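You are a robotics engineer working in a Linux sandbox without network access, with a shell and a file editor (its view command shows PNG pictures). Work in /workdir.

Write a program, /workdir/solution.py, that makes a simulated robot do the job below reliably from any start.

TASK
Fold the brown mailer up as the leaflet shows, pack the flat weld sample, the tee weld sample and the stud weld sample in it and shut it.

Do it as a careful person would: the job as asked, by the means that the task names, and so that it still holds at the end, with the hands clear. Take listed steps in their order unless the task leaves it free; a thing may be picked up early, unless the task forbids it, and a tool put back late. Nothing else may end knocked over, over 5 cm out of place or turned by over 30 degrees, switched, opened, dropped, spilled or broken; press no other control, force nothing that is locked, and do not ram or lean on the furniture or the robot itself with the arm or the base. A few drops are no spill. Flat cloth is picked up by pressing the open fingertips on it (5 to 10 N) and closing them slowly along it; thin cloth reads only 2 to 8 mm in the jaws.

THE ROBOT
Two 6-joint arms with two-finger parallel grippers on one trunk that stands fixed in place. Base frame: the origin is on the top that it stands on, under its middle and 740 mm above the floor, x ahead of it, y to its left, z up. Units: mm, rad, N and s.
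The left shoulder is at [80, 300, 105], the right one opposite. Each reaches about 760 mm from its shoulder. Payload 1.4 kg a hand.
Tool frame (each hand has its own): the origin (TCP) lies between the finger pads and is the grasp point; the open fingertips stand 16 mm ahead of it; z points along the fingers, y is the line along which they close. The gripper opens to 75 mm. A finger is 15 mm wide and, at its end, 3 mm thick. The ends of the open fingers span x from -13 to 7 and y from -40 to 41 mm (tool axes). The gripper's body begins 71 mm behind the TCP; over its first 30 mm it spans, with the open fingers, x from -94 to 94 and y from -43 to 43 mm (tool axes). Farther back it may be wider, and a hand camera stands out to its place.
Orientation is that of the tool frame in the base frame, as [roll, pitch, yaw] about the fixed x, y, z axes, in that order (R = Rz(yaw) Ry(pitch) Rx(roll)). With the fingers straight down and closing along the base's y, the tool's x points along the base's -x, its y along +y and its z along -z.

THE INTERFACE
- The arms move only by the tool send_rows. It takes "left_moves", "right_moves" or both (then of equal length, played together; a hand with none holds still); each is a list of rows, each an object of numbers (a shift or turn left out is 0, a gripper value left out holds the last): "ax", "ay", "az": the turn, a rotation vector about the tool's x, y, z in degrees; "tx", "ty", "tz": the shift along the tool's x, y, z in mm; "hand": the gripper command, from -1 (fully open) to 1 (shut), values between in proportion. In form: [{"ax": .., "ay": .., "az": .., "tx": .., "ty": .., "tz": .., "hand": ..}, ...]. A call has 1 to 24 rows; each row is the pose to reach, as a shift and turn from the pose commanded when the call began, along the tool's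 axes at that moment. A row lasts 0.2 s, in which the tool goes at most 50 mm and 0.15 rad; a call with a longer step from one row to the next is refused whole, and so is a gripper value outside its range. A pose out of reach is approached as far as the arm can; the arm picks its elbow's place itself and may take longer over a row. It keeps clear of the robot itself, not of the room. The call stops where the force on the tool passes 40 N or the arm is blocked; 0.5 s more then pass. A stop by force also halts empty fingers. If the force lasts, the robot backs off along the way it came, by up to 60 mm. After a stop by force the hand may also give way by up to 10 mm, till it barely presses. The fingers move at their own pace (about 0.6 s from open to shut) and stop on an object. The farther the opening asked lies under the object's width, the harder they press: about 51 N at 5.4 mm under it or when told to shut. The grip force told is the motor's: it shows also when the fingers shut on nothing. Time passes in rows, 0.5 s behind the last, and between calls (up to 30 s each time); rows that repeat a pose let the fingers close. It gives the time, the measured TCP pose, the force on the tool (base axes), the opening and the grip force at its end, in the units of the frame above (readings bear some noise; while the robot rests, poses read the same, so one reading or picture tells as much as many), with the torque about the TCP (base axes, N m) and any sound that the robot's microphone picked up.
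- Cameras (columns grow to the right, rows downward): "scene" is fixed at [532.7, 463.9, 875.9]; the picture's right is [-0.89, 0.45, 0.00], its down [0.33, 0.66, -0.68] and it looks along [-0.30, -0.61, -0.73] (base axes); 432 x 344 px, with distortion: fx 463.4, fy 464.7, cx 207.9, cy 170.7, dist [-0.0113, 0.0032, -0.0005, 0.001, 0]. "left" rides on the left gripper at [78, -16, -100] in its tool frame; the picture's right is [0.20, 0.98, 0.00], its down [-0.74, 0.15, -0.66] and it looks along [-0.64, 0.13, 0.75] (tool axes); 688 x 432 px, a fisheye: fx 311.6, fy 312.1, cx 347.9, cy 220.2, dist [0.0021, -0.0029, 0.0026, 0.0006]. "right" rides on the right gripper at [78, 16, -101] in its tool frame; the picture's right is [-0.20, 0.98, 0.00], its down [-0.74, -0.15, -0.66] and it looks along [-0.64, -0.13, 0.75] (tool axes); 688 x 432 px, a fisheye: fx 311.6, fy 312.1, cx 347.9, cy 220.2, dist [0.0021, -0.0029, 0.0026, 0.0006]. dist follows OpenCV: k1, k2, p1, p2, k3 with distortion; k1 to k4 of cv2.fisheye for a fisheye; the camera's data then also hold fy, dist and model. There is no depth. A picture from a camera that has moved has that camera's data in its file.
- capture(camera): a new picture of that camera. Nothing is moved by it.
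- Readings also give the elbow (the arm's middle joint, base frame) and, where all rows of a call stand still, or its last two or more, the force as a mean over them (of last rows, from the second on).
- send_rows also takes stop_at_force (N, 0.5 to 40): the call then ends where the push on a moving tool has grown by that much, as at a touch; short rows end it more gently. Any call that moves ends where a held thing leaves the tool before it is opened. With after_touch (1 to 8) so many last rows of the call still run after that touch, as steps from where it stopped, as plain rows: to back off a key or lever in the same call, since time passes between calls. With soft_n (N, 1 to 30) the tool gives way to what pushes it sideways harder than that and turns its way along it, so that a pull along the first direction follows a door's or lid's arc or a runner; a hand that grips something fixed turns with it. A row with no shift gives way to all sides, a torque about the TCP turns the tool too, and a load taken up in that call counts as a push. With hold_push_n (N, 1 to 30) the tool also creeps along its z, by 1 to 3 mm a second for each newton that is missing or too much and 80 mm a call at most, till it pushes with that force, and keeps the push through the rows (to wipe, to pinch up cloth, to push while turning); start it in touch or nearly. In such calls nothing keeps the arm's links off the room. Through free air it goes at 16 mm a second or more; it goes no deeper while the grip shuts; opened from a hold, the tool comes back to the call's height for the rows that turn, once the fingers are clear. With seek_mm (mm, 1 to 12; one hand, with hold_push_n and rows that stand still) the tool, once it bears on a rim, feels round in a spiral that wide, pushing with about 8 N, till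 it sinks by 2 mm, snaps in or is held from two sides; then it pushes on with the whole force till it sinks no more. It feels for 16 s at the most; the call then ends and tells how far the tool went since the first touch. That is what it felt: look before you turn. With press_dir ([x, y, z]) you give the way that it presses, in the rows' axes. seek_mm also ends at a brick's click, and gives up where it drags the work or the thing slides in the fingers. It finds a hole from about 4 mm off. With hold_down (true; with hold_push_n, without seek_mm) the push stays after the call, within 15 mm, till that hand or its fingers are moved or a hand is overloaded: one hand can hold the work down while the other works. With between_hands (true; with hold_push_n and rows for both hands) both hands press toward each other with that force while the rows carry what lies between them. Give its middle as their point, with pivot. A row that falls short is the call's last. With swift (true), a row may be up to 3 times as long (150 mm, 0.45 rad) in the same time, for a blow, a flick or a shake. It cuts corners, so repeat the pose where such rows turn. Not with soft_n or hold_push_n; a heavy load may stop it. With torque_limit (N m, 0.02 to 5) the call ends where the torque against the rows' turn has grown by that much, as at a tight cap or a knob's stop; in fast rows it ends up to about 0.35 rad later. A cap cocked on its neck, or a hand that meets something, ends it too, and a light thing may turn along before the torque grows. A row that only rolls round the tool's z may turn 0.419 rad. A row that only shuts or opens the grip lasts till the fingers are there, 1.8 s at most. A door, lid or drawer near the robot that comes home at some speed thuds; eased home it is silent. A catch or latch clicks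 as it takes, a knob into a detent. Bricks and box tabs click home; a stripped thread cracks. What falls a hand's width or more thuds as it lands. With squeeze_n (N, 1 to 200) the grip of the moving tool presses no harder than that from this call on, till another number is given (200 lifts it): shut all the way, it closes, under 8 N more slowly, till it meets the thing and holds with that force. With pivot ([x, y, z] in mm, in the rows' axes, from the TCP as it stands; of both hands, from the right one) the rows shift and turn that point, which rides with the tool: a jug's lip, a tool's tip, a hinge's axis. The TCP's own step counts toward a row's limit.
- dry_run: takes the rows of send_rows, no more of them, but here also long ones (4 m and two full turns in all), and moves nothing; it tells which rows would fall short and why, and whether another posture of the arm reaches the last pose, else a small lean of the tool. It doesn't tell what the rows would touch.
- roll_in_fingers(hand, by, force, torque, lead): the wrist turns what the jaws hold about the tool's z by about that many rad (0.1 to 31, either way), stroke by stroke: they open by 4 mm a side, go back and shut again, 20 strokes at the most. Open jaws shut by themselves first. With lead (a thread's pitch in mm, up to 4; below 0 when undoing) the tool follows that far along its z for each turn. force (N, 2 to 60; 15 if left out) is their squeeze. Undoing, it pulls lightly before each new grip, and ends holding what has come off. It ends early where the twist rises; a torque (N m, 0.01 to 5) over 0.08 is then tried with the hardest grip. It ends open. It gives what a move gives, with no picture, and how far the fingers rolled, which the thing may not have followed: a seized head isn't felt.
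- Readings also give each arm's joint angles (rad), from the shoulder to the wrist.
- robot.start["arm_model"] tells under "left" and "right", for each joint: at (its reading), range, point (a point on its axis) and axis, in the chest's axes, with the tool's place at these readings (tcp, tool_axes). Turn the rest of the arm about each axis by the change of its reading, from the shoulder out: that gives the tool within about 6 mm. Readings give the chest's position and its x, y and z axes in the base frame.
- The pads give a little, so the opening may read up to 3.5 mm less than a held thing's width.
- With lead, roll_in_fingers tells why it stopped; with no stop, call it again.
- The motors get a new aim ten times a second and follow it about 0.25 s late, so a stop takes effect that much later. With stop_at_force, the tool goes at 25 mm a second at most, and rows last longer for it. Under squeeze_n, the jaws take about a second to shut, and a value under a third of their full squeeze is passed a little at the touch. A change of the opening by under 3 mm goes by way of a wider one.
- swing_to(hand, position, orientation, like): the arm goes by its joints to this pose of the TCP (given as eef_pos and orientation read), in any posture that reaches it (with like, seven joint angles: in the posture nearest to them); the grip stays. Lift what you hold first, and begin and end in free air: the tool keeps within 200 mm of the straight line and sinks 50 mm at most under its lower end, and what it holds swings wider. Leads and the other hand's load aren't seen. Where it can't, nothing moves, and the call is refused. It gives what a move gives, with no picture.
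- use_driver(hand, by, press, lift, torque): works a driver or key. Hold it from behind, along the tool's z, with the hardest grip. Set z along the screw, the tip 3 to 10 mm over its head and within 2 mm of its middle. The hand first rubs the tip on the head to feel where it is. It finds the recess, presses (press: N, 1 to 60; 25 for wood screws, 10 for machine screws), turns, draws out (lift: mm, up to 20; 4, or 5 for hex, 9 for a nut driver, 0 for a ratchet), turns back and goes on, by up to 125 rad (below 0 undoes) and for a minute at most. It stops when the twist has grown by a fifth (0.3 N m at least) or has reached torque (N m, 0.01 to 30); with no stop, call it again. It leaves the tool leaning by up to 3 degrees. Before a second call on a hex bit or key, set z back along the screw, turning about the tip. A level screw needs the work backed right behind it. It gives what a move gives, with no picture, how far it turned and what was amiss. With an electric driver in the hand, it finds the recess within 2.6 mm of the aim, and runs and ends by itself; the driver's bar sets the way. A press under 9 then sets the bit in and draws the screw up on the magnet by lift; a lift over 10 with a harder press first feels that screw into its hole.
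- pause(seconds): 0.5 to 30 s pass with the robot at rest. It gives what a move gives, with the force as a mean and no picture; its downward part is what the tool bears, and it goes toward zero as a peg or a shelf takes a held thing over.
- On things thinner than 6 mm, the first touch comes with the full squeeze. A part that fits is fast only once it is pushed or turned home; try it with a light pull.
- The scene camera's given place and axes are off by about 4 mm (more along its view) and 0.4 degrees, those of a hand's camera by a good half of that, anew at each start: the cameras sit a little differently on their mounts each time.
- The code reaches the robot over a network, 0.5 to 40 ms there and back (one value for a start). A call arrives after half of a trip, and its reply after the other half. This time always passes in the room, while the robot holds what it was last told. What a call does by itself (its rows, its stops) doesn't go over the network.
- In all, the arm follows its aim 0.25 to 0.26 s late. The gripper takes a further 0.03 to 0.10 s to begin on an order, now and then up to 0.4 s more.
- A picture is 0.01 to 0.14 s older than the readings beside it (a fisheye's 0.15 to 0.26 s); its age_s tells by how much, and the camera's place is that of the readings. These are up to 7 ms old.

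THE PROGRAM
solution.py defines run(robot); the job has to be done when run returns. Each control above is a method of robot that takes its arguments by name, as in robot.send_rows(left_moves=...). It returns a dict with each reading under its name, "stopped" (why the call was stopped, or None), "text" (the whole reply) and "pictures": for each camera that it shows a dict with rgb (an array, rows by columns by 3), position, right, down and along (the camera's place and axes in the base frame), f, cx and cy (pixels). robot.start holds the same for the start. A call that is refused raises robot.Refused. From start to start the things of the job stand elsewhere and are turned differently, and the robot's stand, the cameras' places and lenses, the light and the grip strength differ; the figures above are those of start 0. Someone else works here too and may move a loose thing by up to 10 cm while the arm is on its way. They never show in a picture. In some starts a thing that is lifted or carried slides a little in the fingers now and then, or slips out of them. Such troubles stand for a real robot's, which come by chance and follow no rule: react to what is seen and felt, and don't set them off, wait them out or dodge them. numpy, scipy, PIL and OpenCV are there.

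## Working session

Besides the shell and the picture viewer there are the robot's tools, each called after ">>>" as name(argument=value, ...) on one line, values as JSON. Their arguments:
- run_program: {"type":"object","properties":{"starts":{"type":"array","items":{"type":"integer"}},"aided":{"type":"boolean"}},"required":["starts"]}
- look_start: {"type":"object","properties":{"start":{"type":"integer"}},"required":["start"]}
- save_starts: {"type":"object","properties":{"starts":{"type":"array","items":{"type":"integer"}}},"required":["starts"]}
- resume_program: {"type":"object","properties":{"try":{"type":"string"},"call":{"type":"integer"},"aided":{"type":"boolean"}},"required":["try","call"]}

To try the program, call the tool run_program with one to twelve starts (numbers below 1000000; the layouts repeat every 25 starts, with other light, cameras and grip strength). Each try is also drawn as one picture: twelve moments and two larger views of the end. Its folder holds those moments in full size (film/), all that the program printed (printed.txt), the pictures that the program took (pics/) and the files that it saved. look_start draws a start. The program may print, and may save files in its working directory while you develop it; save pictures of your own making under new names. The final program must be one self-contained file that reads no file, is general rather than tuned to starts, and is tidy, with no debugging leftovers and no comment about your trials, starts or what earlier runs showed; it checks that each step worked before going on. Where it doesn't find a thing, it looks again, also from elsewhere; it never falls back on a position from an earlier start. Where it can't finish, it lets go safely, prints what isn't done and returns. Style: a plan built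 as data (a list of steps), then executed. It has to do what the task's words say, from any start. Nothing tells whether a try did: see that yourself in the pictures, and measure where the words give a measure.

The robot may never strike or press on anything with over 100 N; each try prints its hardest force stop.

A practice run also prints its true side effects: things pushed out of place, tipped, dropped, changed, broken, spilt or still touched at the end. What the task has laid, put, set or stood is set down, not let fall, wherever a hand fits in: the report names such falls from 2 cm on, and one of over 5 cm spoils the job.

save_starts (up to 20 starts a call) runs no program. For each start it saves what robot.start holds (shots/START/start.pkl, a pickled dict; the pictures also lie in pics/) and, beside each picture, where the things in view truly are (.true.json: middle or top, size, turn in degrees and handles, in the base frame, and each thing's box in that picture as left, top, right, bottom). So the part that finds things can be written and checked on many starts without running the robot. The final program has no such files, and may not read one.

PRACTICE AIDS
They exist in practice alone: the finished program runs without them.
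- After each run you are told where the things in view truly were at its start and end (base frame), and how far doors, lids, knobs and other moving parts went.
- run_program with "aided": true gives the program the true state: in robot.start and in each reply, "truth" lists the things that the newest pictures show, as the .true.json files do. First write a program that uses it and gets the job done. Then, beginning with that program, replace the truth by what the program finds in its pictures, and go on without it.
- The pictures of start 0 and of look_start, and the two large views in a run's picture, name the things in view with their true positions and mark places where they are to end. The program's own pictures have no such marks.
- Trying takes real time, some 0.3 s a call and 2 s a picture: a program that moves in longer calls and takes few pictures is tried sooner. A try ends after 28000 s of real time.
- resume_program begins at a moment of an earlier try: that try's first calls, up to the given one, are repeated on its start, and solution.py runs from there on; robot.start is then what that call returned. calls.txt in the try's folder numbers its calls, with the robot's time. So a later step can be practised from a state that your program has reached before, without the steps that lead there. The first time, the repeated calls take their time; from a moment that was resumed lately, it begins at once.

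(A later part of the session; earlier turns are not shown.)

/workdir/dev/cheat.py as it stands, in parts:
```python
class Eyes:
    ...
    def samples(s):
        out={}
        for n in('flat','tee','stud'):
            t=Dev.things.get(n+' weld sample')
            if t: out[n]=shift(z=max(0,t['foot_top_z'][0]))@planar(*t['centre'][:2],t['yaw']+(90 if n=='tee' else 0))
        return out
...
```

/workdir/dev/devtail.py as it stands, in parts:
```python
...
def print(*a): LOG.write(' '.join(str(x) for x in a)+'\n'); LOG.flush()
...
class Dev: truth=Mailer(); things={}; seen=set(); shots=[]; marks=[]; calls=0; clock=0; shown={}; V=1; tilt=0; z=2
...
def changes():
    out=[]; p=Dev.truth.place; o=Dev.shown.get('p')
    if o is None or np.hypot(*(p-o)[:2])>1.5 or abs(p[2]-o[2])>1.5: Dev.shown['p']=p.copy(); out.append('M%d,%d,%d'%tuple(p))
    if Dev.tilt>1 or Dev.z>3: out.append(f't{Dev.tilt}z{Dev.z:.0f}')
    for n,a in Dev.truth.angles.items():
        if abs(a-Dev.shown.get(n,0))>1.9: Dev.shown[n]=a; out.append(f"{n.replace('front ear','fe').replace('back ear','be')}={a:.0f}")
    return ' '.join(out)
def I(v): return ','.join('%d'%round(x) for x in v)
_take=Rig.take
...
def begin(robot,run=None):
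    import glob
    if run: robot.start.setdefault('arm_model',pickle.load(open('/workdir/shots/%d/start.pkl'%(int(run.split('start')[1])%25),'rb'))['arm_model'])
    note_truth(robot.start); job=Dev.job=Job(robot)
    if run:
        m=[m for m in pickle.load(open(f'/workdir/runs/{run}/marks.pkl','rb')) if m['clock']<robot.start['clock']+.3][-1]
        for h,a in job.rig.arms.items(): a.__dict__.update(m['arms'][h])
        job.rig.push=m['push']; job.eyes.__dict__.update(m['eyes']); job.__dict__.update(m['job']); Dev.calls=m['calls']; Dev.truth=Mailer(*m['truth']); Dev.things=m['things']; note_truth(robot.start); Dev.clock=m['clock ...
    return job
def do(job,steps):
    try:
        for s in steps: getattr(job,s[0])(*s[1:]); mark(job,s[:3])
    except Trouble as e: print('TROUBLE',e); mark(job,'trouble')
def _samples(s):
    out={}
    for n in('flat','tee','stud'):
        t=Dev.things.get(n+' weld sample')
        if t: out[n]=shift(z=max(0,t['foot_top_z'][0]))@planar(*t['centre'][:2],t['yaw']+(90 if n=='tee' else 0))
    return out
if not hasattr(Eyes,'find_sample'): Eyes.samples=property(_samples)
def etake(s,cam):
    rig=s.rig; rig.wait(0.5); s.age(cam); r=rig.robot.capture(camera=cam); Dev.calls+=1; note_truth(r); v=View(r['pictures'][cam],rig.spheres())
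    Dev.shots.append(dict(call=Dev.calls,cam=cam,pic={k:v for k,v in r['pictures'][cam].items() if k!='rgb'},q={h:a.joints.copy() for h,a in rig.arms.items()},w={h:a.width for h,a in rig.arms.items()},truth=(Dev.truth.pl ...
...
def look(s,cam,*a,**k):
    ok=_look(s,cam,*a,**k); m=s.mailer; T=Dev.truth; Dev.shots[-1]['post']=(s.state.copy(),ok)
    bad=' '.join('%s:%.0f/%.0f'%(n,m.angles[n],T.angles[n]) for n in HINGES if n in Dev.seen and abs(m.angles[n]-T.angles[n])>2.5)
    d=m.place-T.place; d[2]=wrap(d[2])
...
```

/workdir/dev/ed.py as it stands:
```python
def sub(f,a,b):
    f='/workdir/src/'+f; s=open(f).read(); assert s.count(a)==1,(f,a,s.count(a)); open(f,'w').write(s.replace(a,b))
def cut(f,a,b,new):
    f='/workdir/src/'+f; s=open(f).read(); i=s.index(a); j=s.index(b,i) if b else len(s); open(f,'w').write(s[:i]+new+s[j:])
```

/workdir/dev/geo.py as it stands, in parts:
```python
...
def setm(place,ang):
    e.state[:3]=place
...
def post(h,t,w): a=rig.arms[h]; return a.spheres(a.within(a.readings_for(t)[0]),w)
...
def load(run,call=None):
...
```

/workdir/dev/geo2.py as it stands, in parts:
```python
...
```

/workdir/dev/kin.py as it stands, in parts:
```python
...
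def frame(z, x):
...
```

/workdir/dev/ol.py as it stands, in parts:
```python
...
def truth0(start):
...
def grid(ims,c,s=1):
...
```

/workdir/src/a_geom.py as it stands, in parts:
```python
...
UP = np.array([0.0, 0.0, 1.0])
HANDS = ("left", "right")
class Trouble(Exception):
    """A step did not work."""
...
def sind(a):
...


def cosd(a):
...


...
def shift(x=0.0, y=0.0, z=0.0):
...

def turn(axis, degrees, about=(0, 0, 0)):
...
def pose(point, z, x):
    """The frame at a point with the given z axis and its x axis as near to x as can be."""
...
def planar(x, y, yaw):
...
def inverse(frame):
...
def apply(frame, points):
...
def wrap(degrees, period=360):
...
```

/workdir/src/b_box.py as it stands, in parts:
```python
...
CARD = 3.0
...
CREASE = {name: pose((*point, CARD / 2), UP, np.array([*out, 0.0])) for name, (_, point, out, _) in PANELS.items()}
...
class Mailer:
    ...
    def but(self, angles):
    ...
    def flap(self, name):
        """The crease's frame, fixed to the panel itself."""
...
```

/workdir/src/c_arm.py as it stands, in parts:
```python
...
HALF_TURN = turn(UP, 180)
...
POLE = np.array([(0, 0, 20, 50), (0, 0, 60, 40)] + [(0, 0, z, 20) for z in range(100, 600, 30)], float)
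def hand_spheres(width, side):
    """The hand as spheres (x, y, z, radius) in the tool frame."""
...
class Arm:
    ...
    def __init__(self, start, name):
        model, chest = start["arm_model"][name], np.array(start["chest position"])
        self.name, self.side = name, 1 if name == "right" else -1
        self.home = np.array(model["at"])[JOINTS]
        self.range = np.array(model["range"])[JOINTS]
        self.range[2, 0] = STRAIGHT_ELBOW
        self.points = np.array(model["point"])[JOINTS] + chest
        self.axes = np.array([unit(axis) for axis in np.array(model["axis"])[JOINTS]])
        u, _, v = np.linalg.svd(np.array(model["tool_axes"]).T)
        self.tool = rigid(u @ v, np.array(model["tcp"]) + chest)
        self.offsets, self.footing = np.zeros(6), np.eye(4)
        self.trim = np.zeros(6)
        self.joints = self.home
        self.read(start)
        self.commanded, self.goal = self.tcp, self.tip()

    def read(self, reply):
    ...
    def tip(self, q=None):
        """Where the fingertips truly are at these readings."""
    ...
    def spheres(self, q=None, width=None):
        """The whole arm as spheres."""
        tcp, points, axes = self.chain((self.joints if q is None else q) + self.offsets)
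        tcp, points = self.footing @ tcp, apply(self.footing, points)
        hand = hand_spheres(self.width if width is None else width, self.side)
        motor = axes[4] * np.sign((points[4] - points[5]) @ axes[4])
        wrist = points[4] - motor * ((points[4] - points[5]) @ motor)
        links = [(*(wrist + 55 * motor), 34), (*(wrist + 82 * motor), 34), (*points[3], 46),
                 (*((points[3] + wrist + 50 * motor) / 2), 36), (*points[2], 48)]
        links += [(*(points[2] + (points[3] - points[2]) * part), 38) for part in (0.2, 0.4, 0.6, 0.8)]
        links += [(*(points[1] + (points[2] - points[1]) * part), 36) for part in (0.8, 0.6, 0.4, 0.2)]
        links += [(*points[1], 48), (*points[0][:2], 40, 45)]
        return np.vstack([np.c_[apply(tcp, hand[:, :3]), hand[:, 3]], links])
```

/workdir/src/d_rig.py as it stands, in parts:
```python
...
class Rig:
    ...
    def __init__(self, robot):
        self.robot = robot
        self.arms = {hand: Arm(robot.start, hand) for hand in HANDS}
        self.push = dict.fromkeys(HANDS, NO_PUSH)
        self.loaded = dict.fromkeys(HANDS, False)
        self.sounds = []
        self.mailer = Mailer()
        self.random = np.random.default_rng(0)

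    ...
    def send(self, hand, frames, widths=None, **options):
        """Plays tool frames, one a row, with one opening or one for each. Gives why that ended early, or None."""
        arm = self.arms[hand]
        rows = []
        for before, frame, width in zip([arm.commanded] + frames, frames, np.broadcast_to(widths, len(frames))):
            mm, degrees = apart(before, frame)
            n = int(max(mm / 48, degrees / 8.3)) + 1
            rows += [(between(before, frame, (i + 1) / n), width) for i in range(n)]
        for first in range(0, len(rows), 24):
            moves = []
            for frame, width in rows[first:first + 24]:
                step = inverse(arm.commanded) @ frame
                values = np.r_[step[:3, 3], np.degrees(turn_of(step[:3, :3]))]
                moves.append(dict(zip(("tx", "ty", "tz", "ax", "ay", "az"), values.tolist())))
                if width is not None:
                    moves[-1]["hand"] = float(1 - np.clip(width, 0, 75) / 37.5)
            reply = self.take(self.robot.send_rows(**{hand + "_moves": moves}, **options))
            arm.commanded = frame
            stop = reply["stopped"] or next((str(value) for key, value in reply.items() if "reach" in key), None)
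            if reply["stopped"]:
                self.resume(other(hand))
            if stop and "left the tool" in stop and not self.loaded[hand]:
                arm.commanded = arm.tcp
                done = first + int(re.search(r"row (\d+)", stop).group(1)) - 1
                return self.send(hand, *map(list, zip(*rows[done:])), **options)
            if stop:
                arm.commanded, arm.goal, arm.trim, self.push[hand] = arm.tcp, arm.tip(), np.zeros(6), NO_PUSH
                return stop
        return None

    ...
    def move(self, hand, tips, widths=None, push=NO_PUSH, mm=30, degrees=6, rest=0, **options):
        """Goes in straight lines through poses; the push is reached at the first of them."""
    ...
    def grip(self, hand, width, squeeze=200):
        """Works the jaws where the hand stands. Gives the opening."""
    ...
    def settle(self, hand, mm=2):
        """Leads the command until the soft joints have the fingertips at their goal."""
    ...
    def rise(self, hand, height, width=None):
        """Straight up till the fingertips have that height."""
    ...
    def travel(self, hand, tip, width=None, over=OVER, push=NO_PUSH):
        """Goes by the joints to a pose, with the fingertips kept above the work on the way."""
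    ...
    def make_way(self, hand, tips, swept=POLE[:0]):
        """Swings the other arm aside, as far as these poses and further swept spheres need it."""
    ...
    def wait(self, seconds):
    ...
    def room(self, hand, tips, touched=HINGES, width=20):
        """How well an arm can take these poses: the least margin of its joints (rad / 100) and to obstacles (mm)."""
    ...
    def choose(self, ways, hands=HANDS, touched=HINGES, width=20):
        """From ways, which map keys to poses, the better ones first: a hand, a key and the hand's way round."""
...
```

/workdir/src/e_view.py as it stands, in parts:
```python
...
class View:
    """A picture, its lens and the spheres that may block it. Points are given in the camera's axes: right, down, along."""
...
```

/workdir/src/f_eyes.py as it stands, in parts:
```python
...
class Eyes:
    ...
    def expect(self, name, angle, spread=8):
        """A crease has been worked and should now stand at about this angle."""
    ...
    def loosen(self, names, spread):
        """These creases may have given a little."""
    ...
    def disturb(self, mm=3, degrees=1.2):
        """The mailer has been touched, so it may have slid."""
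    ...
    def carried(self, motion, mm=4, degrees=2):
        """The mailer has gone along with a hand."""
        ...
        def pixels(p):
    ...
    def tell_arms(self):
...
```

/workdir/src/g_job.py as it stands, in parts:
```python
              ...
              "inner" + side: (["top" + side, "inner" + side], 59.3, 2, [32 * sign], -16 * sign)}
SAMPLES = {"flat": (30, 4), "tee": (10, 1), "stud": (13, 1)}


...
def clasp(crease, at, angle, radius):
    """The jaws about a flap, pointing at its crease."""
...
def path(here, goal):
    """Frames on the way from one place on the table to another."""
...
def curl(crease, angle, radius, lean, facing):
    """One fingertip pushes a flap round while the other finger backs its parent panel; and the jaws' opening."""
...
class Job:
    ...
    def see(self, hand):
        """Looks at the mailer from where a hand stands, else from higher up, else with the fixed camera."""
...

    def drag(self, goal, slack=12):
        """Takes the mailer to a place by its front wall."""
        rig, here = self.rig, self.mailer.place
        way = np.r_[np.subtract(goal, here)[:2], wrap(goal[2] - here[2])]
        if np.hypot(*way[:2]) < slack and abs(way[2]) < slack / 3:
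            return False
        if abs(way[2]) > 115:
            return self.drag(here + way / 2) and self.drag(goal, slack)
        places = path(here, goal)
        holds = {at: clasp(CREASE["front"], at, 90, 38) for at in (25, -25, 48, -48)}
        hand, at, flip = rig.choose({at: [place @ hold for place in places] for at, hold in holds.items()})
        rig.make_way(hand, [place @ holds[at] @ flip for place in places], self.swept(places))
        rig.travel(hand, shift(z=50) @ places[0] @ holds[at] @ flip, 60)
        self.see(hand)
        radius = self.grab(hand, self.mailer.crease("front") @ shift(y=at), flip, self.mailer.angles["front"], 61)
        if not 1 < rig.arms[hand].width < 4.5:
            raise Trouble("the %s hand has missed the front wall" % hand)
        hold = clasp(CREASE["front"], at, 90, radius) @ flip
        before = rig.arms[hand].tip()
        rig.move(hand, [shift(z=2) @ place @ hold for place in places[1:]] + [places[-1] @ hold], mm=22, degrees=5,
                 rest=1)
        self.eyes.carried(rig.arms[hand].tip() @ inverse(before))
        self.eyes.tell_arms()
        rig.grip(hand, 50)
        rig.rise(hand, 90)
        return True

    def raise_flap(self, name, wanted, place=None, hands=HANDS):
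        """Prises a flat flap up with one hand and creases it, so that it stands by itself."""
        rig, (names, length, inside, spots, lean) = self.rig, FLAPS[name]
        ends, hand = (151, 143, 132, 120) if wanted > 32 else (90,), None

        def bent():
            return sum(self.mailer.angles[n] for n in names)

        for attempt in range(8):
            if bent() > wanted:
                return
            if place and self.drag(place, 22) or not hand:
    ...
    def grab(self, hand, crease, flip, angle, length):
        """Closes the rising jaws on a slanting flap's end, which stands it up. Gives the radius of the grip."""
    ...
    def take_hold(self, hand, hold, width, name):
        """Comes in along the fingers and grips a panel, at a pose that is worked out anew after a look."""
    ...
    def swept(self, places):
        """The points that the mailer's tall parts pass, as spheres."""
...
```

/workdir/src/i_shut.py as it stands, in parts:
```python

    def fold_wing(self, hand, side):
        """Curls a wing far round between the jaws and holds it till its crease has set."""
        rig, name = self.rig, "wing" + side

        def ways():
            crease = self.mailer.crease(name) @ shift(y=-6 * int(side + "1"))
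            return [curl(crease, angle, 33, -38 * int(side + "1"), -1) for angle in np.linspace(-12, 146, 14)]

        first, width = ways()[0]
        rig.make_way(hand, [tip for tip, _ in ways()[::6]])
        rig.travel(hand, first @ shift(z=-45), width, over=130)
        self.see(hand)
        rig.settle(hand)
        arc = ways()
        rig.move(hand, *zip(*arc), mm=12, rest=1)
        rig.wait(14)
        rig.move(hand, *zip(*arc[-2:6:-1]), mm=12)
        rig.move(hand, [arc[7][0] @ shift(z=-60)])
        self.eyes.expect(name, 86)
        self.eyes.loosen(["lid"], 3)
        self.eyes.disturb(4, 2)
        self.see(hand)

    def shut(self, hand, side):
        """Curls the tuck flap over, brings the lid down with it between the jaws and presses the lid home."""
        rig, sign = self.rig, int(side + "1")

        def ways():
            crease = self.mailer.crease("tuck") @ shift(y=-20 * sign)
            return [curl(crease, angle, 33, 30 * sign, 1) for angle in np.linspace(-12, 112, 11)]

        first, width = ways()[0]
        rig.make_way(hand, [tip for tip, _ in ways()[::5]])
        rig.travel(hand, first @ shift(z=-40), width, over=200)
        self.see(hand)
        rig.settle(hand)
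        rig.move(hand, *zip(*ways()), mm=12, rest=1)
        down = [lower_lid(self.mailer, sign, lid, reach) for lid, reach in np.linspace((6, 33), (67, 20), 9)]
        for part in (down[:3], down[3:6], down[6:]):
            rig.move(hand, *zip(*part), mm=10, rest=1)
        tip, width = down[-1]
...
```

View /tmp/m.png

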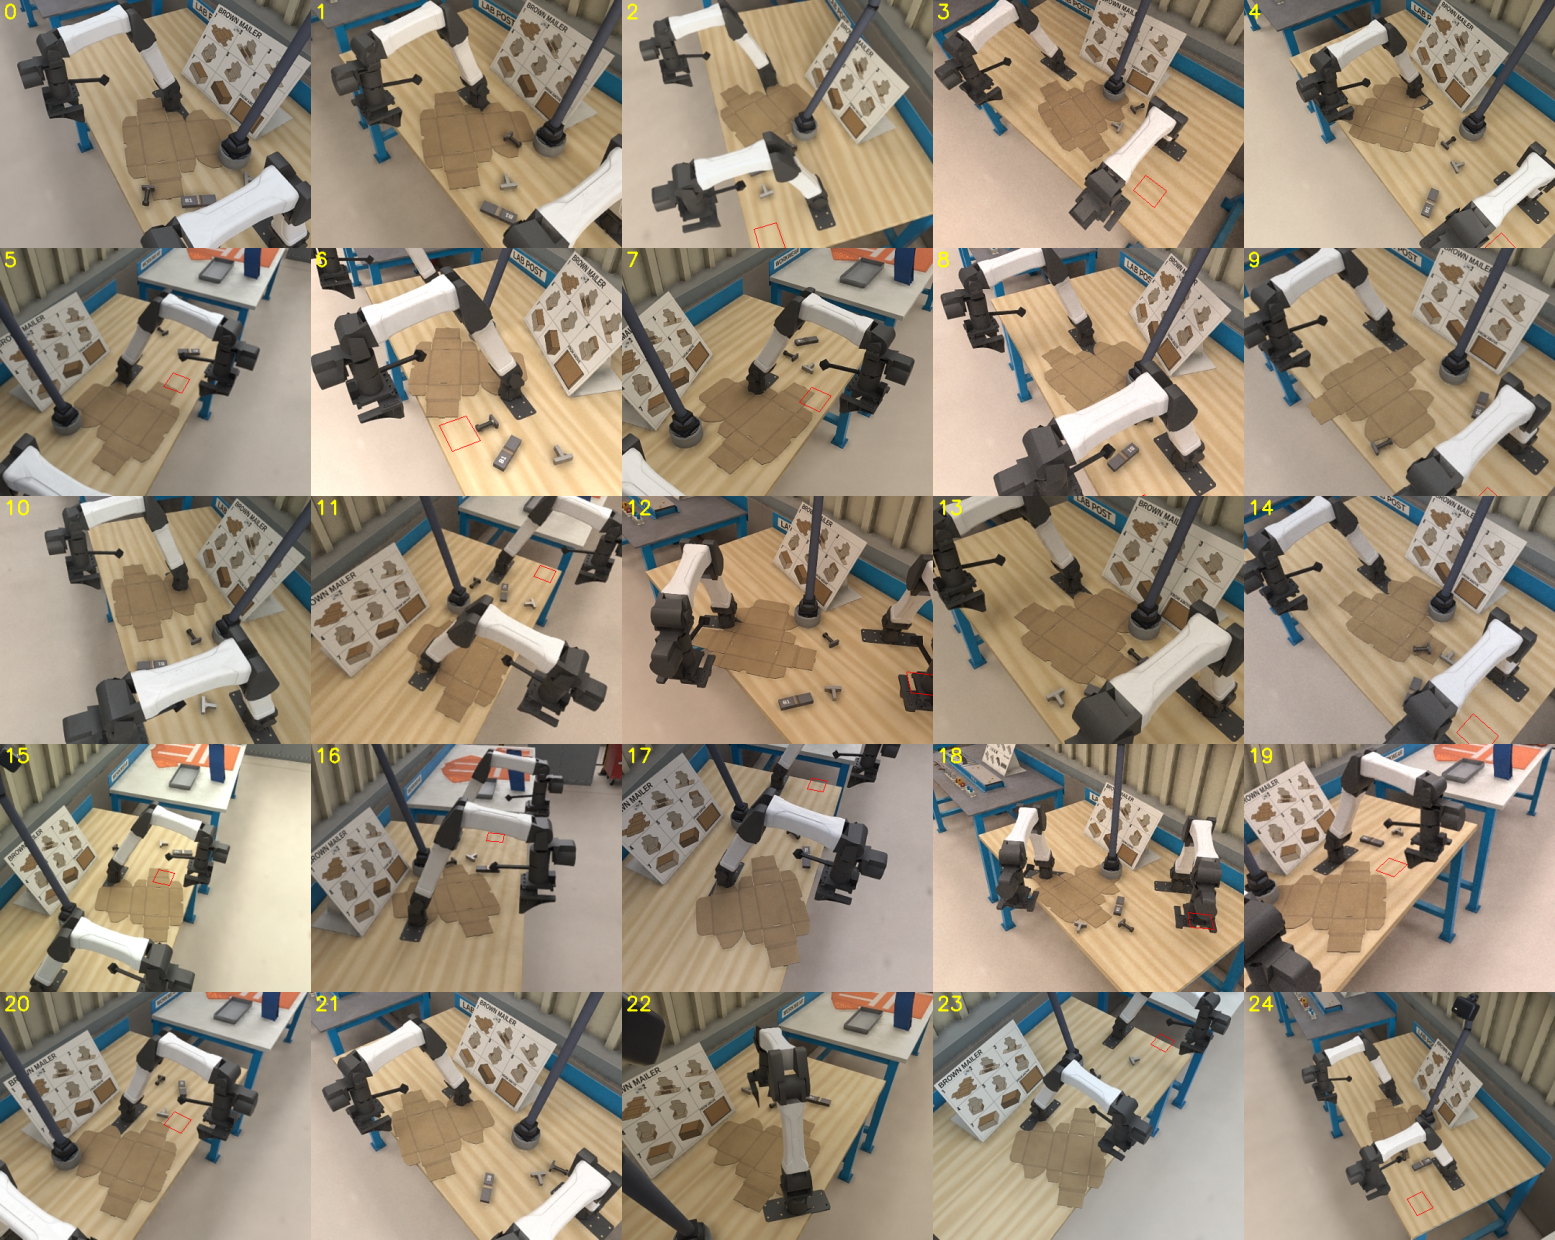

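```bash
cd /workdir; cat > src/f_samples.py <<'E'

# ---------------------------------------------------------------- the samples
# Sample frames: origin under the middle, x along the bar, the tee's stem or the stud's shank, z up.

def block(x0, x1, half_width, z0, z1):
    return np.array([(x, y, z) for x in (x0, x1) for y in (-half_width, half_width) for z in (z0, z1)], float)


def rod(x0, x1, radius, z):
    return np.array([(x, radius * cosd(a), z + radius * sind(a)) for x in (x0, x1) for a in range(0, 360, 36)])


SOLIDS = {"flat": [block(-50, 50, 15, 0, 16)],
          "tee": [block(-22, -12, 25, 0, 18), block(-12, 22, 5, 0, 18)],
          "stud": [block(-29, -21, 19, 0, 21), rod(-21, 21, 6.5, 10.5), rod(21, 29, 10.5, 10.5)]}
E
cat > /tmp/s3.py <<'E'
exec(open('/workdir/dev/ol.py').read())
ims=[]
for n,cam,name in [(0,'left','stud'),(9,'left','stud'),(1,'left','flat'),(13,'left','tee'),(12,'left','tee'),(23,'left','tee'),(3,'left','flat'),(18,'left','stud'),(9,'left','tee'),(24,'left','tee')]:
    st=pickle.load(open(f'shots/{n}/start.pkl','rb')); v=View(st['pictures'][cam]); im=np.ascontiguousarray(st['pictures'][cam]['rgb'][...,::-1]); t=truth0(n)[name+' weld sample']
    F=planar(*t['centre'][:2],t['yaw']+(90 if name=='tee' else 0)); c=v.pixels(apply(inverse(v.given)@F,(0,0,9))); 
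    im=cv2.copyMakeBorder(im,200,200,200,200,0); x,y=np.int32(c)+200
    if not(80<x<1000 and 80<y<750): continue
    im=cv2.resize(im[y-75:y+75,x-75:x+75],None,fx=2,fy=2,interpolation=cv2.INTER_CUBIC)
    for S in SOLIDS[name]: cv2.polylines(im,[cv2.convexHull(np.int32((v.pixels(apply(inverse(v.given)@F,S))-np.int32(c)+75)*2))],True,(0,0,255),1)
    ims.append(im)
grid(ims,5,.8)
for n in range(25):
    st=pickle.load(open(f'shots/{n}/start.pkl','rb')); v=View(st['pictures']['scene']); rgb=cv2.GaussianBlur(v.rgb,(0,0),.6); tint=(rgb[...,0]-rgb[...,2])/(rgb[...,0]+rgb[...,2]+20); T=truth0(n); o=[]
    for name in SOLIDS:
        t=T.get(name+' weld sample')
        if not t: continue
        x,y=np.int32(v.pixels(apply(inverse(v.given),t['centre'])))
        if 10<x<420 and 10<y<330: P=tint[y-10:y+11,x-10:x+11]; k=P<=np.percentile(P,8); o.append('%s %.2f g%3d (%.2f)'%(name,P[k].mean(),v.grey[y-10:y+11,x-10:x+11][k].mean(),np.percentile(tint[max(0,y-22):y+23,max(0,x-22):x+23],75)))
    print(n,'%.2f'%np.percentile(tint,80),*o,sep=' | ')
E
python3 /tmp/s3.py
```

```text
0 | 0.16 | flat -0.01 g103 (0.14) | tee -0.02 g225 (0.16) | stud 0.04 g 75 (0.18)
1 | 0.22 | flat 0.04 g101 (0.21) | tee 0.05 g157 (0.22) | stud 0.09 g 81 (0.25)
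2 | 0.20 | flat 0.00 g244 (0.17) | tee 0.04 g177 (0.20) | stud 0.03 g 55 (0.19)
3 | 0.22 | flat 0.05 g135 (0.08) | tee 0.09 g140 (0.25) | stud 0.12 g 72 (0.24)
4 | 0.19 | flat 0.04 g126 (0.20) | tee 0.06 g148 (0.20) | stud 0.10 g 70 (0.20)
5 | 0.16 | flat 0.01 g 96 (0.16) | stud 0.07 g 69 (0.16)
6 | 0.20 | flat 0.03 g164 (0.19) | tee 0.05 g182 (0.20) | stud 0.06 g107 (0.20)
7 | 0.21 | flat 0.05 g110 (0.21) | tee 0.07 g146 (0.21) | stud 0.11 g 86 (0.21)
8 | 0.20 | flat 0.05 g120 (0.20) | tee 0.00 g254 (0.02) | stud 0.05 g198 (0.19)
9 | 0.19 | flat 0.02 g168 (0.18) | stud 0.04 g 96 (0.22)
10 | 0.17 | flat -0.00 g229 (0.16) | tee 0.01 g189 (0.18) | stud 0.04 g 81 (0.18)
11 | 0.22 | flat 0.07 g124 (0.22) | tee 0.09 g189 (0.22) | stud 0.15 g 76 (0.23)
12 | 0.25 | flat 0.08 g109 (0.24) | tee 0.10 g134 (0.25) | stud 0.12 g 76 (0.26)
13 | 0.24 | flat 0.05 g 76 (0.07) | tee 0.08 g145 (0.23) | stud 0.09 g 68 (0.25)
14 | 0.17 | flat -0.01 g 80 (0.16) | tee 0.03 g143 (0.18) | stud 0.06 g 86 (0.20)
15 | 0.17 | flat 0.05 g141 (0.17) | tee 0.09 g209 (0.18) | stud 0.05 g176 (0.17)
16 | 0.17 | flat 0.02 g 86 (0.17) | tee 0.04 g186 (0.17) | stud 0.06 g130 (0.21)
17 | 0.16 | flat -0.04 g 37 (0.15) | tee -0.02 g182 (0.04) | stud 0.01 g138 (0.14)
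18 | 0.20 | flat 0.06 g145 (0.23) | tee 0.07 g171 (0.24) | stud 0.12 g 94 (0.22)
19 | 0.18 | flat 0.05 g127 (0.20) | tee 0.10 g150 (0.19) | stud 0.02 g 40 (0.16)
20 | 0.17 | flat 0.02 g123 (0.17) | tee 0.04 g166 (0.18) | stud 0.10 g 87 (0.17)
21 | 0.18 | flat 0.03 g126 (0.19) | tee 0.06 g154 (0.19) | stud 0.07 g 93 (0.20)
22 | 0.21 | flat 0.06 g114 (0.21) | tee 0.06 g 39 (0.22) | stud 0.06 g 82 (0.21)
23 | 0.13 | flat -0.07 g 34 (0.04) | tee 0.01 g149 (0.14) | stud -0.04 g238 (0.12)
24 | 0.16 | flat 0.02 g107 (0.19) | tee 0.01 g168 (0.10) | stud 0.02 g139 (0.18)
```

View /tmp/m.png

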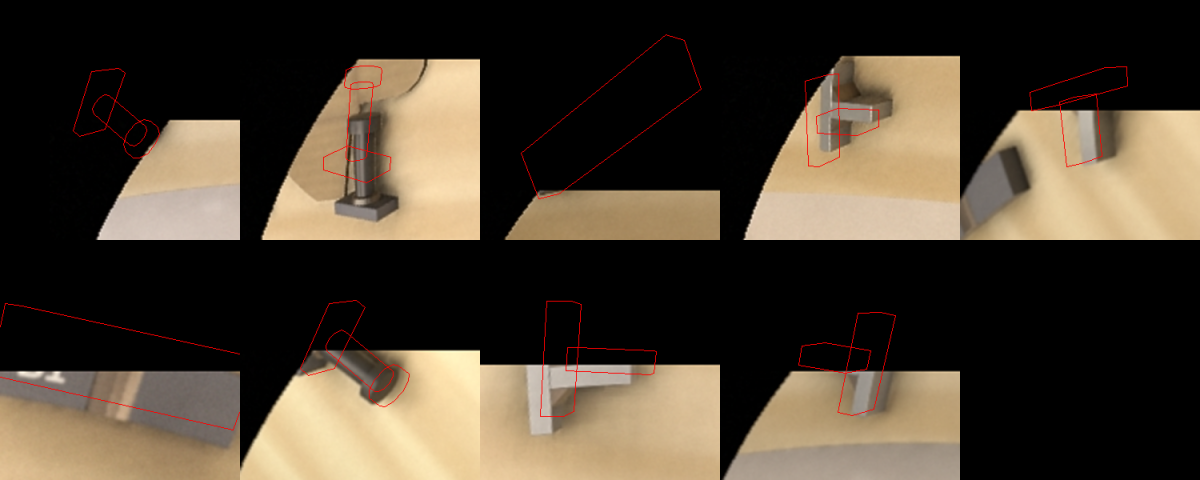

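```bash
cd /workdir; python3 - <<'E'
exec(open('dev/ed.py').read())
sub('c_arm.py','''        self.trim = np.zeros(6)
        self.joints''','''        self.trim, self.load = np.zeros(6), POLE[:0]
        self.joints''')
sub('c_arm.py','hand = hand_spheres(self.width if width is None else width, self.side)','hand = np.vstack([self.load, hand_spheres(self.width if width is None else width, self.side)])')
sub('d_rig.py','''        self.loaded = dict.fromkeys(HANDS, False)
''','')
sub('d_rig.py','not self.loaded[hand]','not len(arm.load)')
sub('g_job.py','''SAMPLES = {"flat": (30, 4), "tee": (10, 1), "stud": (13, 1)}
''','')
cut('g_job.py','    def drag(self','    def raise_flap','''    def drag(self, goal, slack=12):
        """Takes the mailer to a place by its front wall, unless it is there. Gives whether it did."""
        here = self.mailer.place
        way = np.r_[np.subtract(goal, here)[:2], wrap(goal[2] - here[2])]
        if np.hypot(*way[:2]) < slack and abs(way[2]) < slack / 3:
            return False
        if abs(way[2]) > 115:
            return self.drag(here + way / 2) and self.drag(goal, slack)
        hand = self.take_by_front(goal)
        self.rig.grip(hand, 50)
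        self.rig.rise(hand, 90)
        return True

    def take_by_front(self, goal, hands=HANDS, spots=(25, -25, 48, -48)):
        """Grips the front wall and takes the mailer to a place. Gives the hand, which holds on."""
        rig, places = self.rig, path(self.mailer.place, goal)
        holds = {at: clasp(CREASE["front"], at, 90, 38) for at in spots}
        hand, at, flip = rig.choose({at: [place @ hold for place in places] for at, hold in holds.items()}, hands)
        rig.make_way(hand, [place @ holds[at] @ flip for place in places], self.swept(places))
        rig.travel(hand, shift(z=50) @ places[0] @ holds[at] @ flip, 60)
        self.see(hand)
        radius = self.grab(hand, self.mailer.crease("front") @ shift(y=at), flip, self.mailer.angles["front"], 61)
        if not 1 < rig.arms[hand].width < 4.5:
            raise Trouble("the %s hand has missed the front wall" % hand)
        hold = clasp(CREASE["front"], at, 90, radius) @ flip
        before = rig.arms[hand].tip()
        rig.move(hand, [shift(z=2) @ place @ hold for place in places[1:]] + [places[-1] @ hold], mm=22, degrees=5,
                 rest=1)
        self.eyes.carried(rig.arms[hand].tip() @ inverse(before))
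        self.eyes.tell_arms()
        return hand

    def hold_front(self, hand, goal):
        """Takes the mailer to a place by its front wall and holds it down there."""
        self.take_by_front(goal, [hand], [-40 * self.rig.arms[hand].side])
        self.rig.move(hand, [self.rig.arms[hand].tip()], push=-14 * UP, rest=1)

''')
cut('i_shut.py','    def fold_wing','    def shut','''    def fold_tuck(self, hand, side):
        """Grips the upright tuck flap from the side and rolls it over till its crease has set."""
        rig, sign = self.rig, -int(side + "1")

        def hold(angle=None):
            mailer = self.mailer.but({} if angle is None else {"tuck": angle, "lid": -angle / 11})
            return mailer.flap("tuck") @ pose((36, 54 * sign, 0), (-sind(12), -sign * cosd(12), 0), np.array([-1.0, 0, 0]))

        self.take_hold(hand, hold, 50, "tuck flap")
        rig.move(hand, [hold(angle) for angle in np.linspace(0, 140, 8)[1:]], degrees=7.7)
        rig.wait(14)
        rig.move(hand, [hold(angle) for angle in np.linspace(140, 84, 4)[1:]], degrees=7.7, rest=1)
        rig.grip(hand, 30)
        rig.move(hand, [hold(84) @ shift(z=-70)])
        self.eyes.expect("tuck", 80)
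        self.eyes.loosen(["lid"], 5)
        self.eyes.disturb(4, 2)
        self.see(hand)

    def fold_wing(self, hand, side):
        """Curls a wing far round between the jaws and holds it till its crease has set."""
        rig, name = self.rig, "wing" + side

        def ways():
            crease = self.mailer.crease(name) @ shift(y=-14 * int(side + "1"))
            return [curl(crease, angle, 33, -38 * int(side + "1"), -1) for angle in np.linspace(-12, 146, 14)]

        first, width = ways()[0]
        rig.make_way(hand, [tip for tip, _ in ways()[::6]])
        rig.travel(hand, first @ shift(z=-45), width, over=130)
        self.see(hand)
        rig.settle(hand)
        arc = ways()
        for part in (arc[:4], arc[4:7], arc[7:10], arc[10:]):
            rig.move(hand, *zip(*part), mm=12, rest=1)
        rig.wait(14)
        rig.move(hand, *zip(*arc[-2:6:-1]), mm=12)
        rig.move(hand, [arc[7][0] @ shift(z=-60)])
        self.eyes.expect(name, 86)
        self.eyes.loosen(["lid"], 5)
        self.eyes.disturb(4, 2)
        self.see(hand)

''')
E
cat > src/h_pack.py <<'E'

    def carry(self, hand, name, flip, goal, look):
        """Grips a sample from above and sets it down with the fingertips at a pose, which a look may correct."""
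        rig, arm, (across, weight, along) = self.rig, self.rig.arms[hand], SAMPLES[name]

        def grasp():
            return self.eyes.samples[name] @ pose((along, 0, 4), -UP, np.array([1.0, 0, 0])) @ flip

        rig.make_way(hand, [grasp(), goal()])
        rig.travel(hand, shift(z=70) @ grasp(), across + 34)
        self.eyes.look(hand)
        rig.move(hand, [shift(z=28) @ grasp()], rest=1)
        rig.settle(hand)
        rig.move(hand, [grasp()], mm=12, rest=1)
        if abs(rig.grip(hand, 0) - across + 1) > 3.5:
            raise Trouble("the %s hand has missed the %s sample" % (hand, name))
        arm.load = np.array([(x, 0, 11, 16) for x in (-36, -12, 12, 36)], float)
        rig.move(hand, [shift(z=20) @ grasp()], push=weight * UP, mm=10)
        rig.travel(hand, goal() @ shift(z=-look), over=100, push=weight * UP)
        self.see(hand)
        rig.settle(hand)
        rig.move(hand, [goal() @ shift(z=-10)], push=weight * UP, mm=14, rest=1)
        rig.settle(hand)
        rig.move(hand, [goal()], mm=3, rest=2)
        arm.load = POLE[:0]
        rig.grip(hand, across + 8)
        rig.move(hand, [goal() @ shift(z=-25), goal() @ shift(z=-look)], mm=14)

    def pack(self, name, x, y, roll):
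        """Lays a sample in the mailer."""
        rig, along = self.rig, SAMPLES[name][2]
        grasp = self.eyes.samples[name] @ pose((along, 0, 4), -UP, np.array([1.0, 0, 0]))
        hand, _, flip = rig.choose({0: [grasp, shift(z=40) @ grasp]})
        side = rig.arms[hand].side
        x = x * side + along * side * flip[0, 0]

        def goal():
            return (self.mailer.frame @ shift(x, y - 15, CARD) @ turn((1, 0, 0), roll)
                    @ pose((0, 15, 4), -UP, np.array([side, 0.0, 0])))

        self.carry(hand, name, flip, goal, 85)
        self.see(hand)
E
cat >> src/f_samples.py <<'E'
# name: (width in the jaws, weight in N, where along it the jaws take it)
SAMPLES = {"flat": (30, 3.7, 0), "tee": (10, 1.2, 9), "stud": (13, 0.9, 0)}
E
python3 - <<'E'
import re
s=open('/workdir/dev/devtail.py').read()
s=s.replace("for h,a in job.rig.arms.items(): a.__dict__.update(m['arms'][h])\n        job.rig.push","for h,a in job.rig.arms.items(): a.__dict__.update(m['arms'][h])\n        job.rig.push")
s=s.replace("    return ' '.join(out)\ndef I","""    for n in('flat','tee','stud'):
        t=Dev.things.get(n+' weld sample')
        if t:
            c=np.array(t['centre']); k=apply(inverse(Dev.truth.frame),c); inside=max(abs(k[0])-80,abs(k[1])-52)<0; c=k if inside else c
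            if np.linalg.norm(c-Dev.shown.setdefault(n,c))>3: Dev.shown[n]=c; out.append('%s%s%s/%d/t%d'%(n,'@' if inside else ':',I(c),wrap(t['yaw']-inside*p[2]),t['tilt']))
    return ' '.join(out)
def I""")
open('/workdir/dev/devtail.py','w').write(s)
s=open('/workdir/dev/fake2').read()
s=s.replace("withw('clamp',9)","""withw('roll_in',9)
_carry=Job.carry
def carry(s,hand,name,*a,**k):
    MINW[0]=SAMPLES[name][0]-1; r=_carry(s,hand,name,*a,**k); MINW[0]=2.5; return r
Job.carry=carry""")
open('/workdir/dev/fake2','w').write(s)
E
cat > /tmp/e1.py <<'E'
def run(robot):
    job=begin(robot,'050_start15'); Dev.V=2
    job.eyes.expect('top+',81,1); job.eyes.expect('inner+',99,1); job.eyes.expect('front ear+',90,1)
    do(job,[('pack','flat',0,31,20),('pack','tee',41,-16,0),('pack','stud',-22,-16,0),('drag',(270,-170,270)),('fold_tuck','left','-'),('hold_front','left',(268,0,270)),('fold_wing','right','+'),('unpin','left'),('hold_front','right',(268,0,270)),('fold_wing','left','-'),('unpin','right'),('drag',(240,0,290)),('shut','right','+')])
E
dev/mk2 < /tmp/e1.py; dev/fake2 15 050 533
```

```text
550 ('pack', 'flat', 0) t=941 pics=3 {'gap': 133, 'pole': 113, 'table': 31, 'short': 0}
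564 ('pack', 'tee', 41) t=964 pics=6 {'gap': 152, 'pole': 142, 'table': 36, 'short': 0}
580 ('pack', 'stud', -22) t=994 pics=9 {'gap': 110, 'pole': 136, 'table': 35, 'short': 0}
590 ('drag', (270, -170, 270)) t=1010 pics=10 {'gap': 123, 'pole': 120, 'table': 72, 'short': 0}
601 ('fold_tuck', 'left', '-') t=1044 pics=12 {'gap': 145, 'pole': 159, 'table': 59, 'short': 0}
TROUBLE neither arm has room for this step
601 trouble t=1044 pics=12 {'gap': 999, 'pole': 999, 'table': 999, 'short': 0}
```

```bash
cd /workdir; cat > /tmp/e1.py <<'E'
def run(robot):
    job=begin(robot,'050_start15'); Dev.V=2
    job.eyes.expect('top+',81,1); job.eyes.expect('inner+',99,1); job.eyes.expect('front ear+',90,1)
    do(job,[('pack','flat',0,31,20),('pack','tee',41,-16,0),('pack','stud',-22,-16,0),('drag',(270,-170,270)),('fold_tuck','left','-'),('hold_front','right',(268,0,270)),('fold_wing','left','-'),('unpin','right'),('hold_front','left',(268,0,270)),('fold_wing','right','+'),('unpin','left'),('drag',(240,0,290)),('shut','right','+')])
E
sed -i 's/np.linspace(-12, 112, 11)\]/np.linspace(66, 112, 5)]/; s/for tip, _ in ways()\[::5\]/for tip, _ in ways()[::4]/' src/i_shut.py
dev/mk2 < /tmp/e1.py; dev/fake2 15 050 533
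```

```text
550 ('pack', 'flat', 0) t=941 pics=3 {'gap': 133, 'pole': 113, 'table': 31, 'short': 0}
564 ('pack', 'tee', 41) t=964 pics=6 {'gap': 152, 'pole': 142, 'table': 36, 'short': 0}
580 ('pack', 'stud', -22) t=994 pics=9 {'gap': 110, 'pole': 136, 'table': 35, 'short': 0}
590 ('drag', (270, -170, 270)) t=1010 pics=10 {'gap': 123, 'pole': 120, 'table': 72, 'short': 0}
601 ('fold_tuck', 'left', '-') t=1044 pics=12 {'gap': 145, 'pole': 159, 'table': 59, 'short': 0}
609 ('hold_front', 'right', (268, 0, 270)) t=1061 pics=13 {'gap': 86, 'pole': 112, 'table': 64, 'short': 0}
618 ('fold_wing', 'left', '-') t=1088 pics=15 {'gap': 16, 'pole': 211, 'table': 73, 'short': 0}
621 ('unpin', 'right') t=1091 pics=15 {'gap': 24, 'pole': 112, 'table': 67, 'short': 0}
632 ('hold_front', 'left', (268, 0, 270)) t=1114 pics=16 {'gap': 58, 'pole': 112, 'table': 64, 'short': 0}
641 ('fold_wing', 'right', '+') t=1141 pics=18 {'gap': 15, 'pole': 210, 'table': 73, 'short': 0}
644 ('unpin', 'left') t=1144 pics=18 {'gap': 25, 'pole': 115, 'table': 67, 'short': 0}
655 ('drag', (240, 0, 290)) t=1167 pics=19 {'gap': 57, 'pole': 12, 'table': 72, 'short': 0}
667 ('shut', 'right', '+') t=1202 pics=21 {'gap': 167, 'pole': 88, 'table': 62, 'short': 0}
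```

```bash
cd /workdir; cat > /tmp/s3.py <<'E'
__name__='x'; exec(open('/tmp/s1.py').read())
for place in [(268,0,270),(265,25,280),(265,-25,260),(250,0,270)]:
  m=setm(place,B|{'back':84,'tuck':80}); rig.mailer=m
  for at in (-40,-64):
    t=m.frame@clasp(CREASE['front'],at,90,38); t=max((t,t@HALF_TURN),key=lambda t:rig.room('right',[t])); H=post('right',t,3)
    crease=m.crease('wing-')@shift(y=14)
    print(place,at,apply(inverse(m.frame),t[:3,3]),chk('right',t,3,m,('front',)),[chk('left',*curl(crease,a,33,38,-1),m,('wing-','lid'),H) for a in (-12,90,146)])
E
python3 /tmp/s3.py
```

```text
(268, 0, 270) -40 [-40.  -51.6  39.5] J4+17 own63 inner-:11 ['J6+23 own63 back:42 gap55', 'J6+11 own63 tuck:37 gap16', 'J6+3 own63 tuck:20 gap20']
(268, 0, 270) -64 [-64.  -51.6  39.5] J4+14 own63 inner-:-6 ['J6+23 own63 back:42 gap53', 'J6+11 own63 tuck:37 gap10', 'J6+3 own63 tuck:20 gap6']
(265, 25, 280) -40 [-40.  -51.6  39.5] J4+16 own63 top-:11 ['J6+19 own63 back:41 gap50', 'J6+5 own63 tuck:37 gap15', 'J6-4 own63 tuck:19 gap16']
(265, 25, 280) -64 [-64.  -51.6  39.5] J4+12 own63 top-:-6 ['J6+19 own63 back:41 gap47', 'J6+5 own63 tuck:37 gap10', 'J6-4 own63 tuck:19 gap0']
(265, -25, 260) -40 [-40.  -51.6  39.5] J4+19 own63 top-:11 ['J4+26 own63 back:42 gap61', 'J6+19 own63 tuck:37 gap16', 'J6+11 own63 tuck:20 gap20']
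(265, -25, 260) -64 [-64.  -51.6  39.5] J4+15 own63 top-:-6 ['J4+26 own63 back:42 gap51', 'J6+19 own63 tuck:37 gap10', 'J6+11 own63 tuck:20 gap8']
(250, 0, 270) -40 [-40.  -51.6  39.5] J4+18 own63 top-:11 ['J6+22 own63 back:41 gap57', 'J6+10 own63 tuck:37 gap16', 'J6+1 own63 tuck:20 gap20']
(250, 0, 270) -64 [-64.  -51.6  39.5] J4+15 own63 top-:-6 ['J6+22 own63 back:41 gap55', 'J6+10 own63 tuck:37 gap10', 'J6+1 own63 tuck:20 gap7']
```

```bash
cd /workdir; sed -i 's/\[-40 \* self.rig.arms\[hand\].side\]/[48 * self.rig.arms[hand].side]/' src/g_job.py; dev/mk2 < /tmp/e1.py; dev/fake2 15 050 533 | tail -9
```

```text
601 ('fold_tuck', 'left', '-') t=1044 pics=12 {'gap': 145, 'pole': 159, 'table': 59, 'short': 0}
609 ('hold_front', 'right', (268, 0, 270)) t=1061 pics=13 {'gap': 173, 'pole': 135, 'table': 65, 'short': 0}
618 ('fold_wing', 'left', '-') t=1088 pics=15 {'gap': 42, 'pole': 211, 'table': 73, 'short': 0}
621 ('unpin', 'right') t=1091 pics=15 {'gap': 74, 'pole': 135, 'table': 67, 'short': 0}
632 ('hold_front', 'left', (268, 0, 270)) t=1114 pics=16 {'gap': 111, 'pole': 130, 'table': 65, 'short': 0}
641 ('fold_wing', 'right', '+') t=1141 pics=18 {'gap': 43, 'pole': 210, 'table': 73, 'short': 0}
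644 ('unpin', 'left') t=1144 pics=18 {'gap': 75, 'pole': 137, 'table': 67, 'short': 0}
655 ('drag', (240, 0, 290)) t=1166 pics=19 {'gap': 111, 'pole': 12, 'table': 72, 'short': 0}
667 ('shut', 'right', '+') t=1202 pics=21 {'gap': 167, 'pole': 88, 'table': 62, 'short': 0}
```

>>> resume_program(try="050_start15", call=533, aided=true)

```text
start 15: the program ran to its end; ended at 945 s after 23 calls; force stops 0; side effects: post butt is still touched; picture: runs/051_start15/film.png
truly, at the start (base frame, mm): brown mailer middle [292.0, 229.0, 2.0], turned 105.0 degrees; flat weld sample middle [313.0, 585.0, 9.0], turned 17.0 degrees; brown mailer inside top [288.0, 228.0, 3.0], turned 105.0 degrees; tee weld sample middle [203.0, 625.0, 9.0], turned -74.0 degrees; stud weld sample middle [-4.0, 506.0, 11.0], turned -16.0 degrees; brown mailer front wall middle [371.0, 251.0, 2.0], turned to 0.0 degrees (shut 90.0, open 0.0); brown mailer right front ear middle [342.0, 354.0, 2.0], turned to -0.0 degrees (shut 90.0, open 0.0); brown mailer right outer wall middle [261.0, 344.0, 2.0], turned to -0.0 degrees (shut 90.0, open 0.0); brown mailer left front ear middle [398.0, 147.0, 2.0], turned to -0.0 degrees (shut 90.0, open 0.0); brown mailer right wall top middle [252.0, 377.0, 2.0], turned to -0.0 degrees (shut 90.0, open 0.0); brown mailer right inner wall middle [243.0, 408.0, 2.0], turned to -0.0 degrees (shut 90.0, open 0.0); brown mailer left outer wall middle [324.0, 114.0, 2.0], turned to -0.0 degrees (shut 90.0, open 0.0); brown mailer back wall middle [213.0, 207.0, 2.0], turned to -0.0 degrees (shut 90.0, open 0.0); brown mailer right back ear middle [186.0, 312.0, 2.0], turned to 0.0 degrees (shut 90.0, open 0.0); brown mailer left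 wall top middle [333.0, 82.0, 2.0], turned to -0.0 degrees (shut 90.0, open 0.0); brown mailer left back ear middle [243.0, 104.0, 2.0], turned to 0.0 degrees (shut 90.0, open 0.0)
truly, at the end (base frame, mm): brown mailer middle [135.0, -17.0, 2.0], turned -91.0 degrees; flat weld sample middle [255.0, 6.0, 147.0], turned -88.0 degrees; tee weld sample middle [203.0, 625.0, 9.0], turned -74.0 degrees; stud weld sample middle [-4.0, 506.0, 11.0], turned -16.0 degrees; brown mailer lid middle [183.0, -18.0, 111.0], turned to 21.1 degrees (shut 90.0, open 0.0); brown mailer tuck flap middle [165.0, -17.0, 185.0], turned to 2.0 degrees (shut 90.0, open 0.0); brown mailer left lid wing middle [184.0, 82.0, 111.0], turned to 0.8 degrees (shut 90.0, open 0.0); brown mailer back wall middle [191.0, -18.0, 32.0], turned to 82.2 degrees (shut 90.0, open 0.0); brown mailer right lid wing middle [182.0, -117.0, 111.0], turned to 1.0 degrees (shut 90.0, open 0.0); brown mailer left wall top middle [136.0, 68.0, 63.0], turned to 80.9 degrees (shut 90.0, open 0.0); brown mailer left inner wall middle [136.0, 64.0, 34.0], turned to 98.3 degrees (shut 90.0, open 0.0); brown mailer left outer wall middle [136.0, 71.0, 32.0], turned to 89.6 degrees (shut 90.0, open 0.0); brown mailer left front ear middle [106.0, 68.0, 31.0], turned to 89.4 degrees (shut 90.0, open 0.0); brown mailer front wall middle [82.0, -17.0, 32.0], turned to 87.9 degrees (shut 90.0, open 0.0)
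truly, parts that move: brown mailer front wall turns from 90 (shut) to 0 (open) degrees: 0 at the start, 0 to 87.9 on the way, 87.9 at the end; brown mailer right front ear turns from 90 (shut) to 0 (open) degrees: -0 at the start, -0 to 89.5 on the way, 89.4 at the end; brown mailer right outer wall turns from 90 (shut) to 0 (open) degrees: -0 at the start, -0 to 89.8 on the way, 89.6 at the end; brown mailer left front ear turns from 90 (shut) to 0 (open) degrees: -0 at the start, -0 to 89.4 on the way, 89.4 at the end; brown mailer right wall top turns from 90 (shut) to 0 (open) degrees: -0 at the start, -0 to 80.5 on the way, 80.5 at the end; brown mailer right inner wall turns from 90 (shut) to 0 (open) degrees: -0 at the start, -0 to 104 on the way, 98.7 at the end; brown mailer left outer wall turns from 90 (shut) to 0 (open) degrees: -0 at the start, -0 to 89.6 on the way, 89.6 at the end; brown mailer back wall turns from 90 (shut) to 0 (open) degrees: -0 at the start, -0 to 82.2 on the way, 82.2 at the end
```

```bash
cd /workdir; dev/s 150
```

```text
--- 051_start15
534 r 84,-9,130 e -2,5,-1 F 0,1,-3 w0.0 
535 r 333,67,140 e -5,-3,-1 F -2,-3,-2 w0.0 
536 l -576,51,90 e -6,-2,5 F 3,-2,-2 w64.0 
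537 l -576,51,74 e -3,-6,5 F -5,4,2 w64.0 
539 look l FAILED 319/374 d -3,-3,1 
540 l -576,51,32 e -2,-5,5 F -3,3,2 w64.0 
541 l -576,51,32 e -2,-1,2 F -2,2,1 w64.0 
542 l -576,51,32 e -1,-1,0 F -4,2,0 w64.0 
543 l -576,51,4 e 0,-1,2 F -1,-1,2 w64.0 
544 l -576,51,4 e 0,0,2 F 4,-4,0 w29.7 
545 l -576,51,24 e -2,1,-2 F 0,0,-7 w29.7 flat:316,587,23/17/t0 
546 l -576,51,32 e -3,2,-3 F 2,-1,-6 w29.7 flat:317,589,30/17/t0 
547 l -576,51,100 e -10,2,2 F 2,-1,-5 w29.7 flat:317,594,104/18/t1 
549 l -26,123,100 e -7,-1,0 F 7,2,-3 w29.7 M135,-17,-91 lid=21 tuck=2 flat:255,9,104/-89/t19 
550 l -26,123,92 e -6,-1,3 F 5,2,-1 w29.7 flat:255,8,99/-88/t19 
552 look l FAILED 37/289 d 124,23,2 lid:0/21 
553 l -26,123,100 e -2,-1,-1 F -1,-1,-6 w29.7 flat:256,5,103/-88/t19 
554 l -26,123,142 e 1,-2,0 F -7,-3,-5 w29.7 flat:256,2,147/-88/t20 
555 wait flat:255,6,147/-88/t19
556 look l FAILED 12/314 d 124,23,2 lid:0/21 
TROUBLE the mailer isn't where it was
== 556 trouble t=945
```

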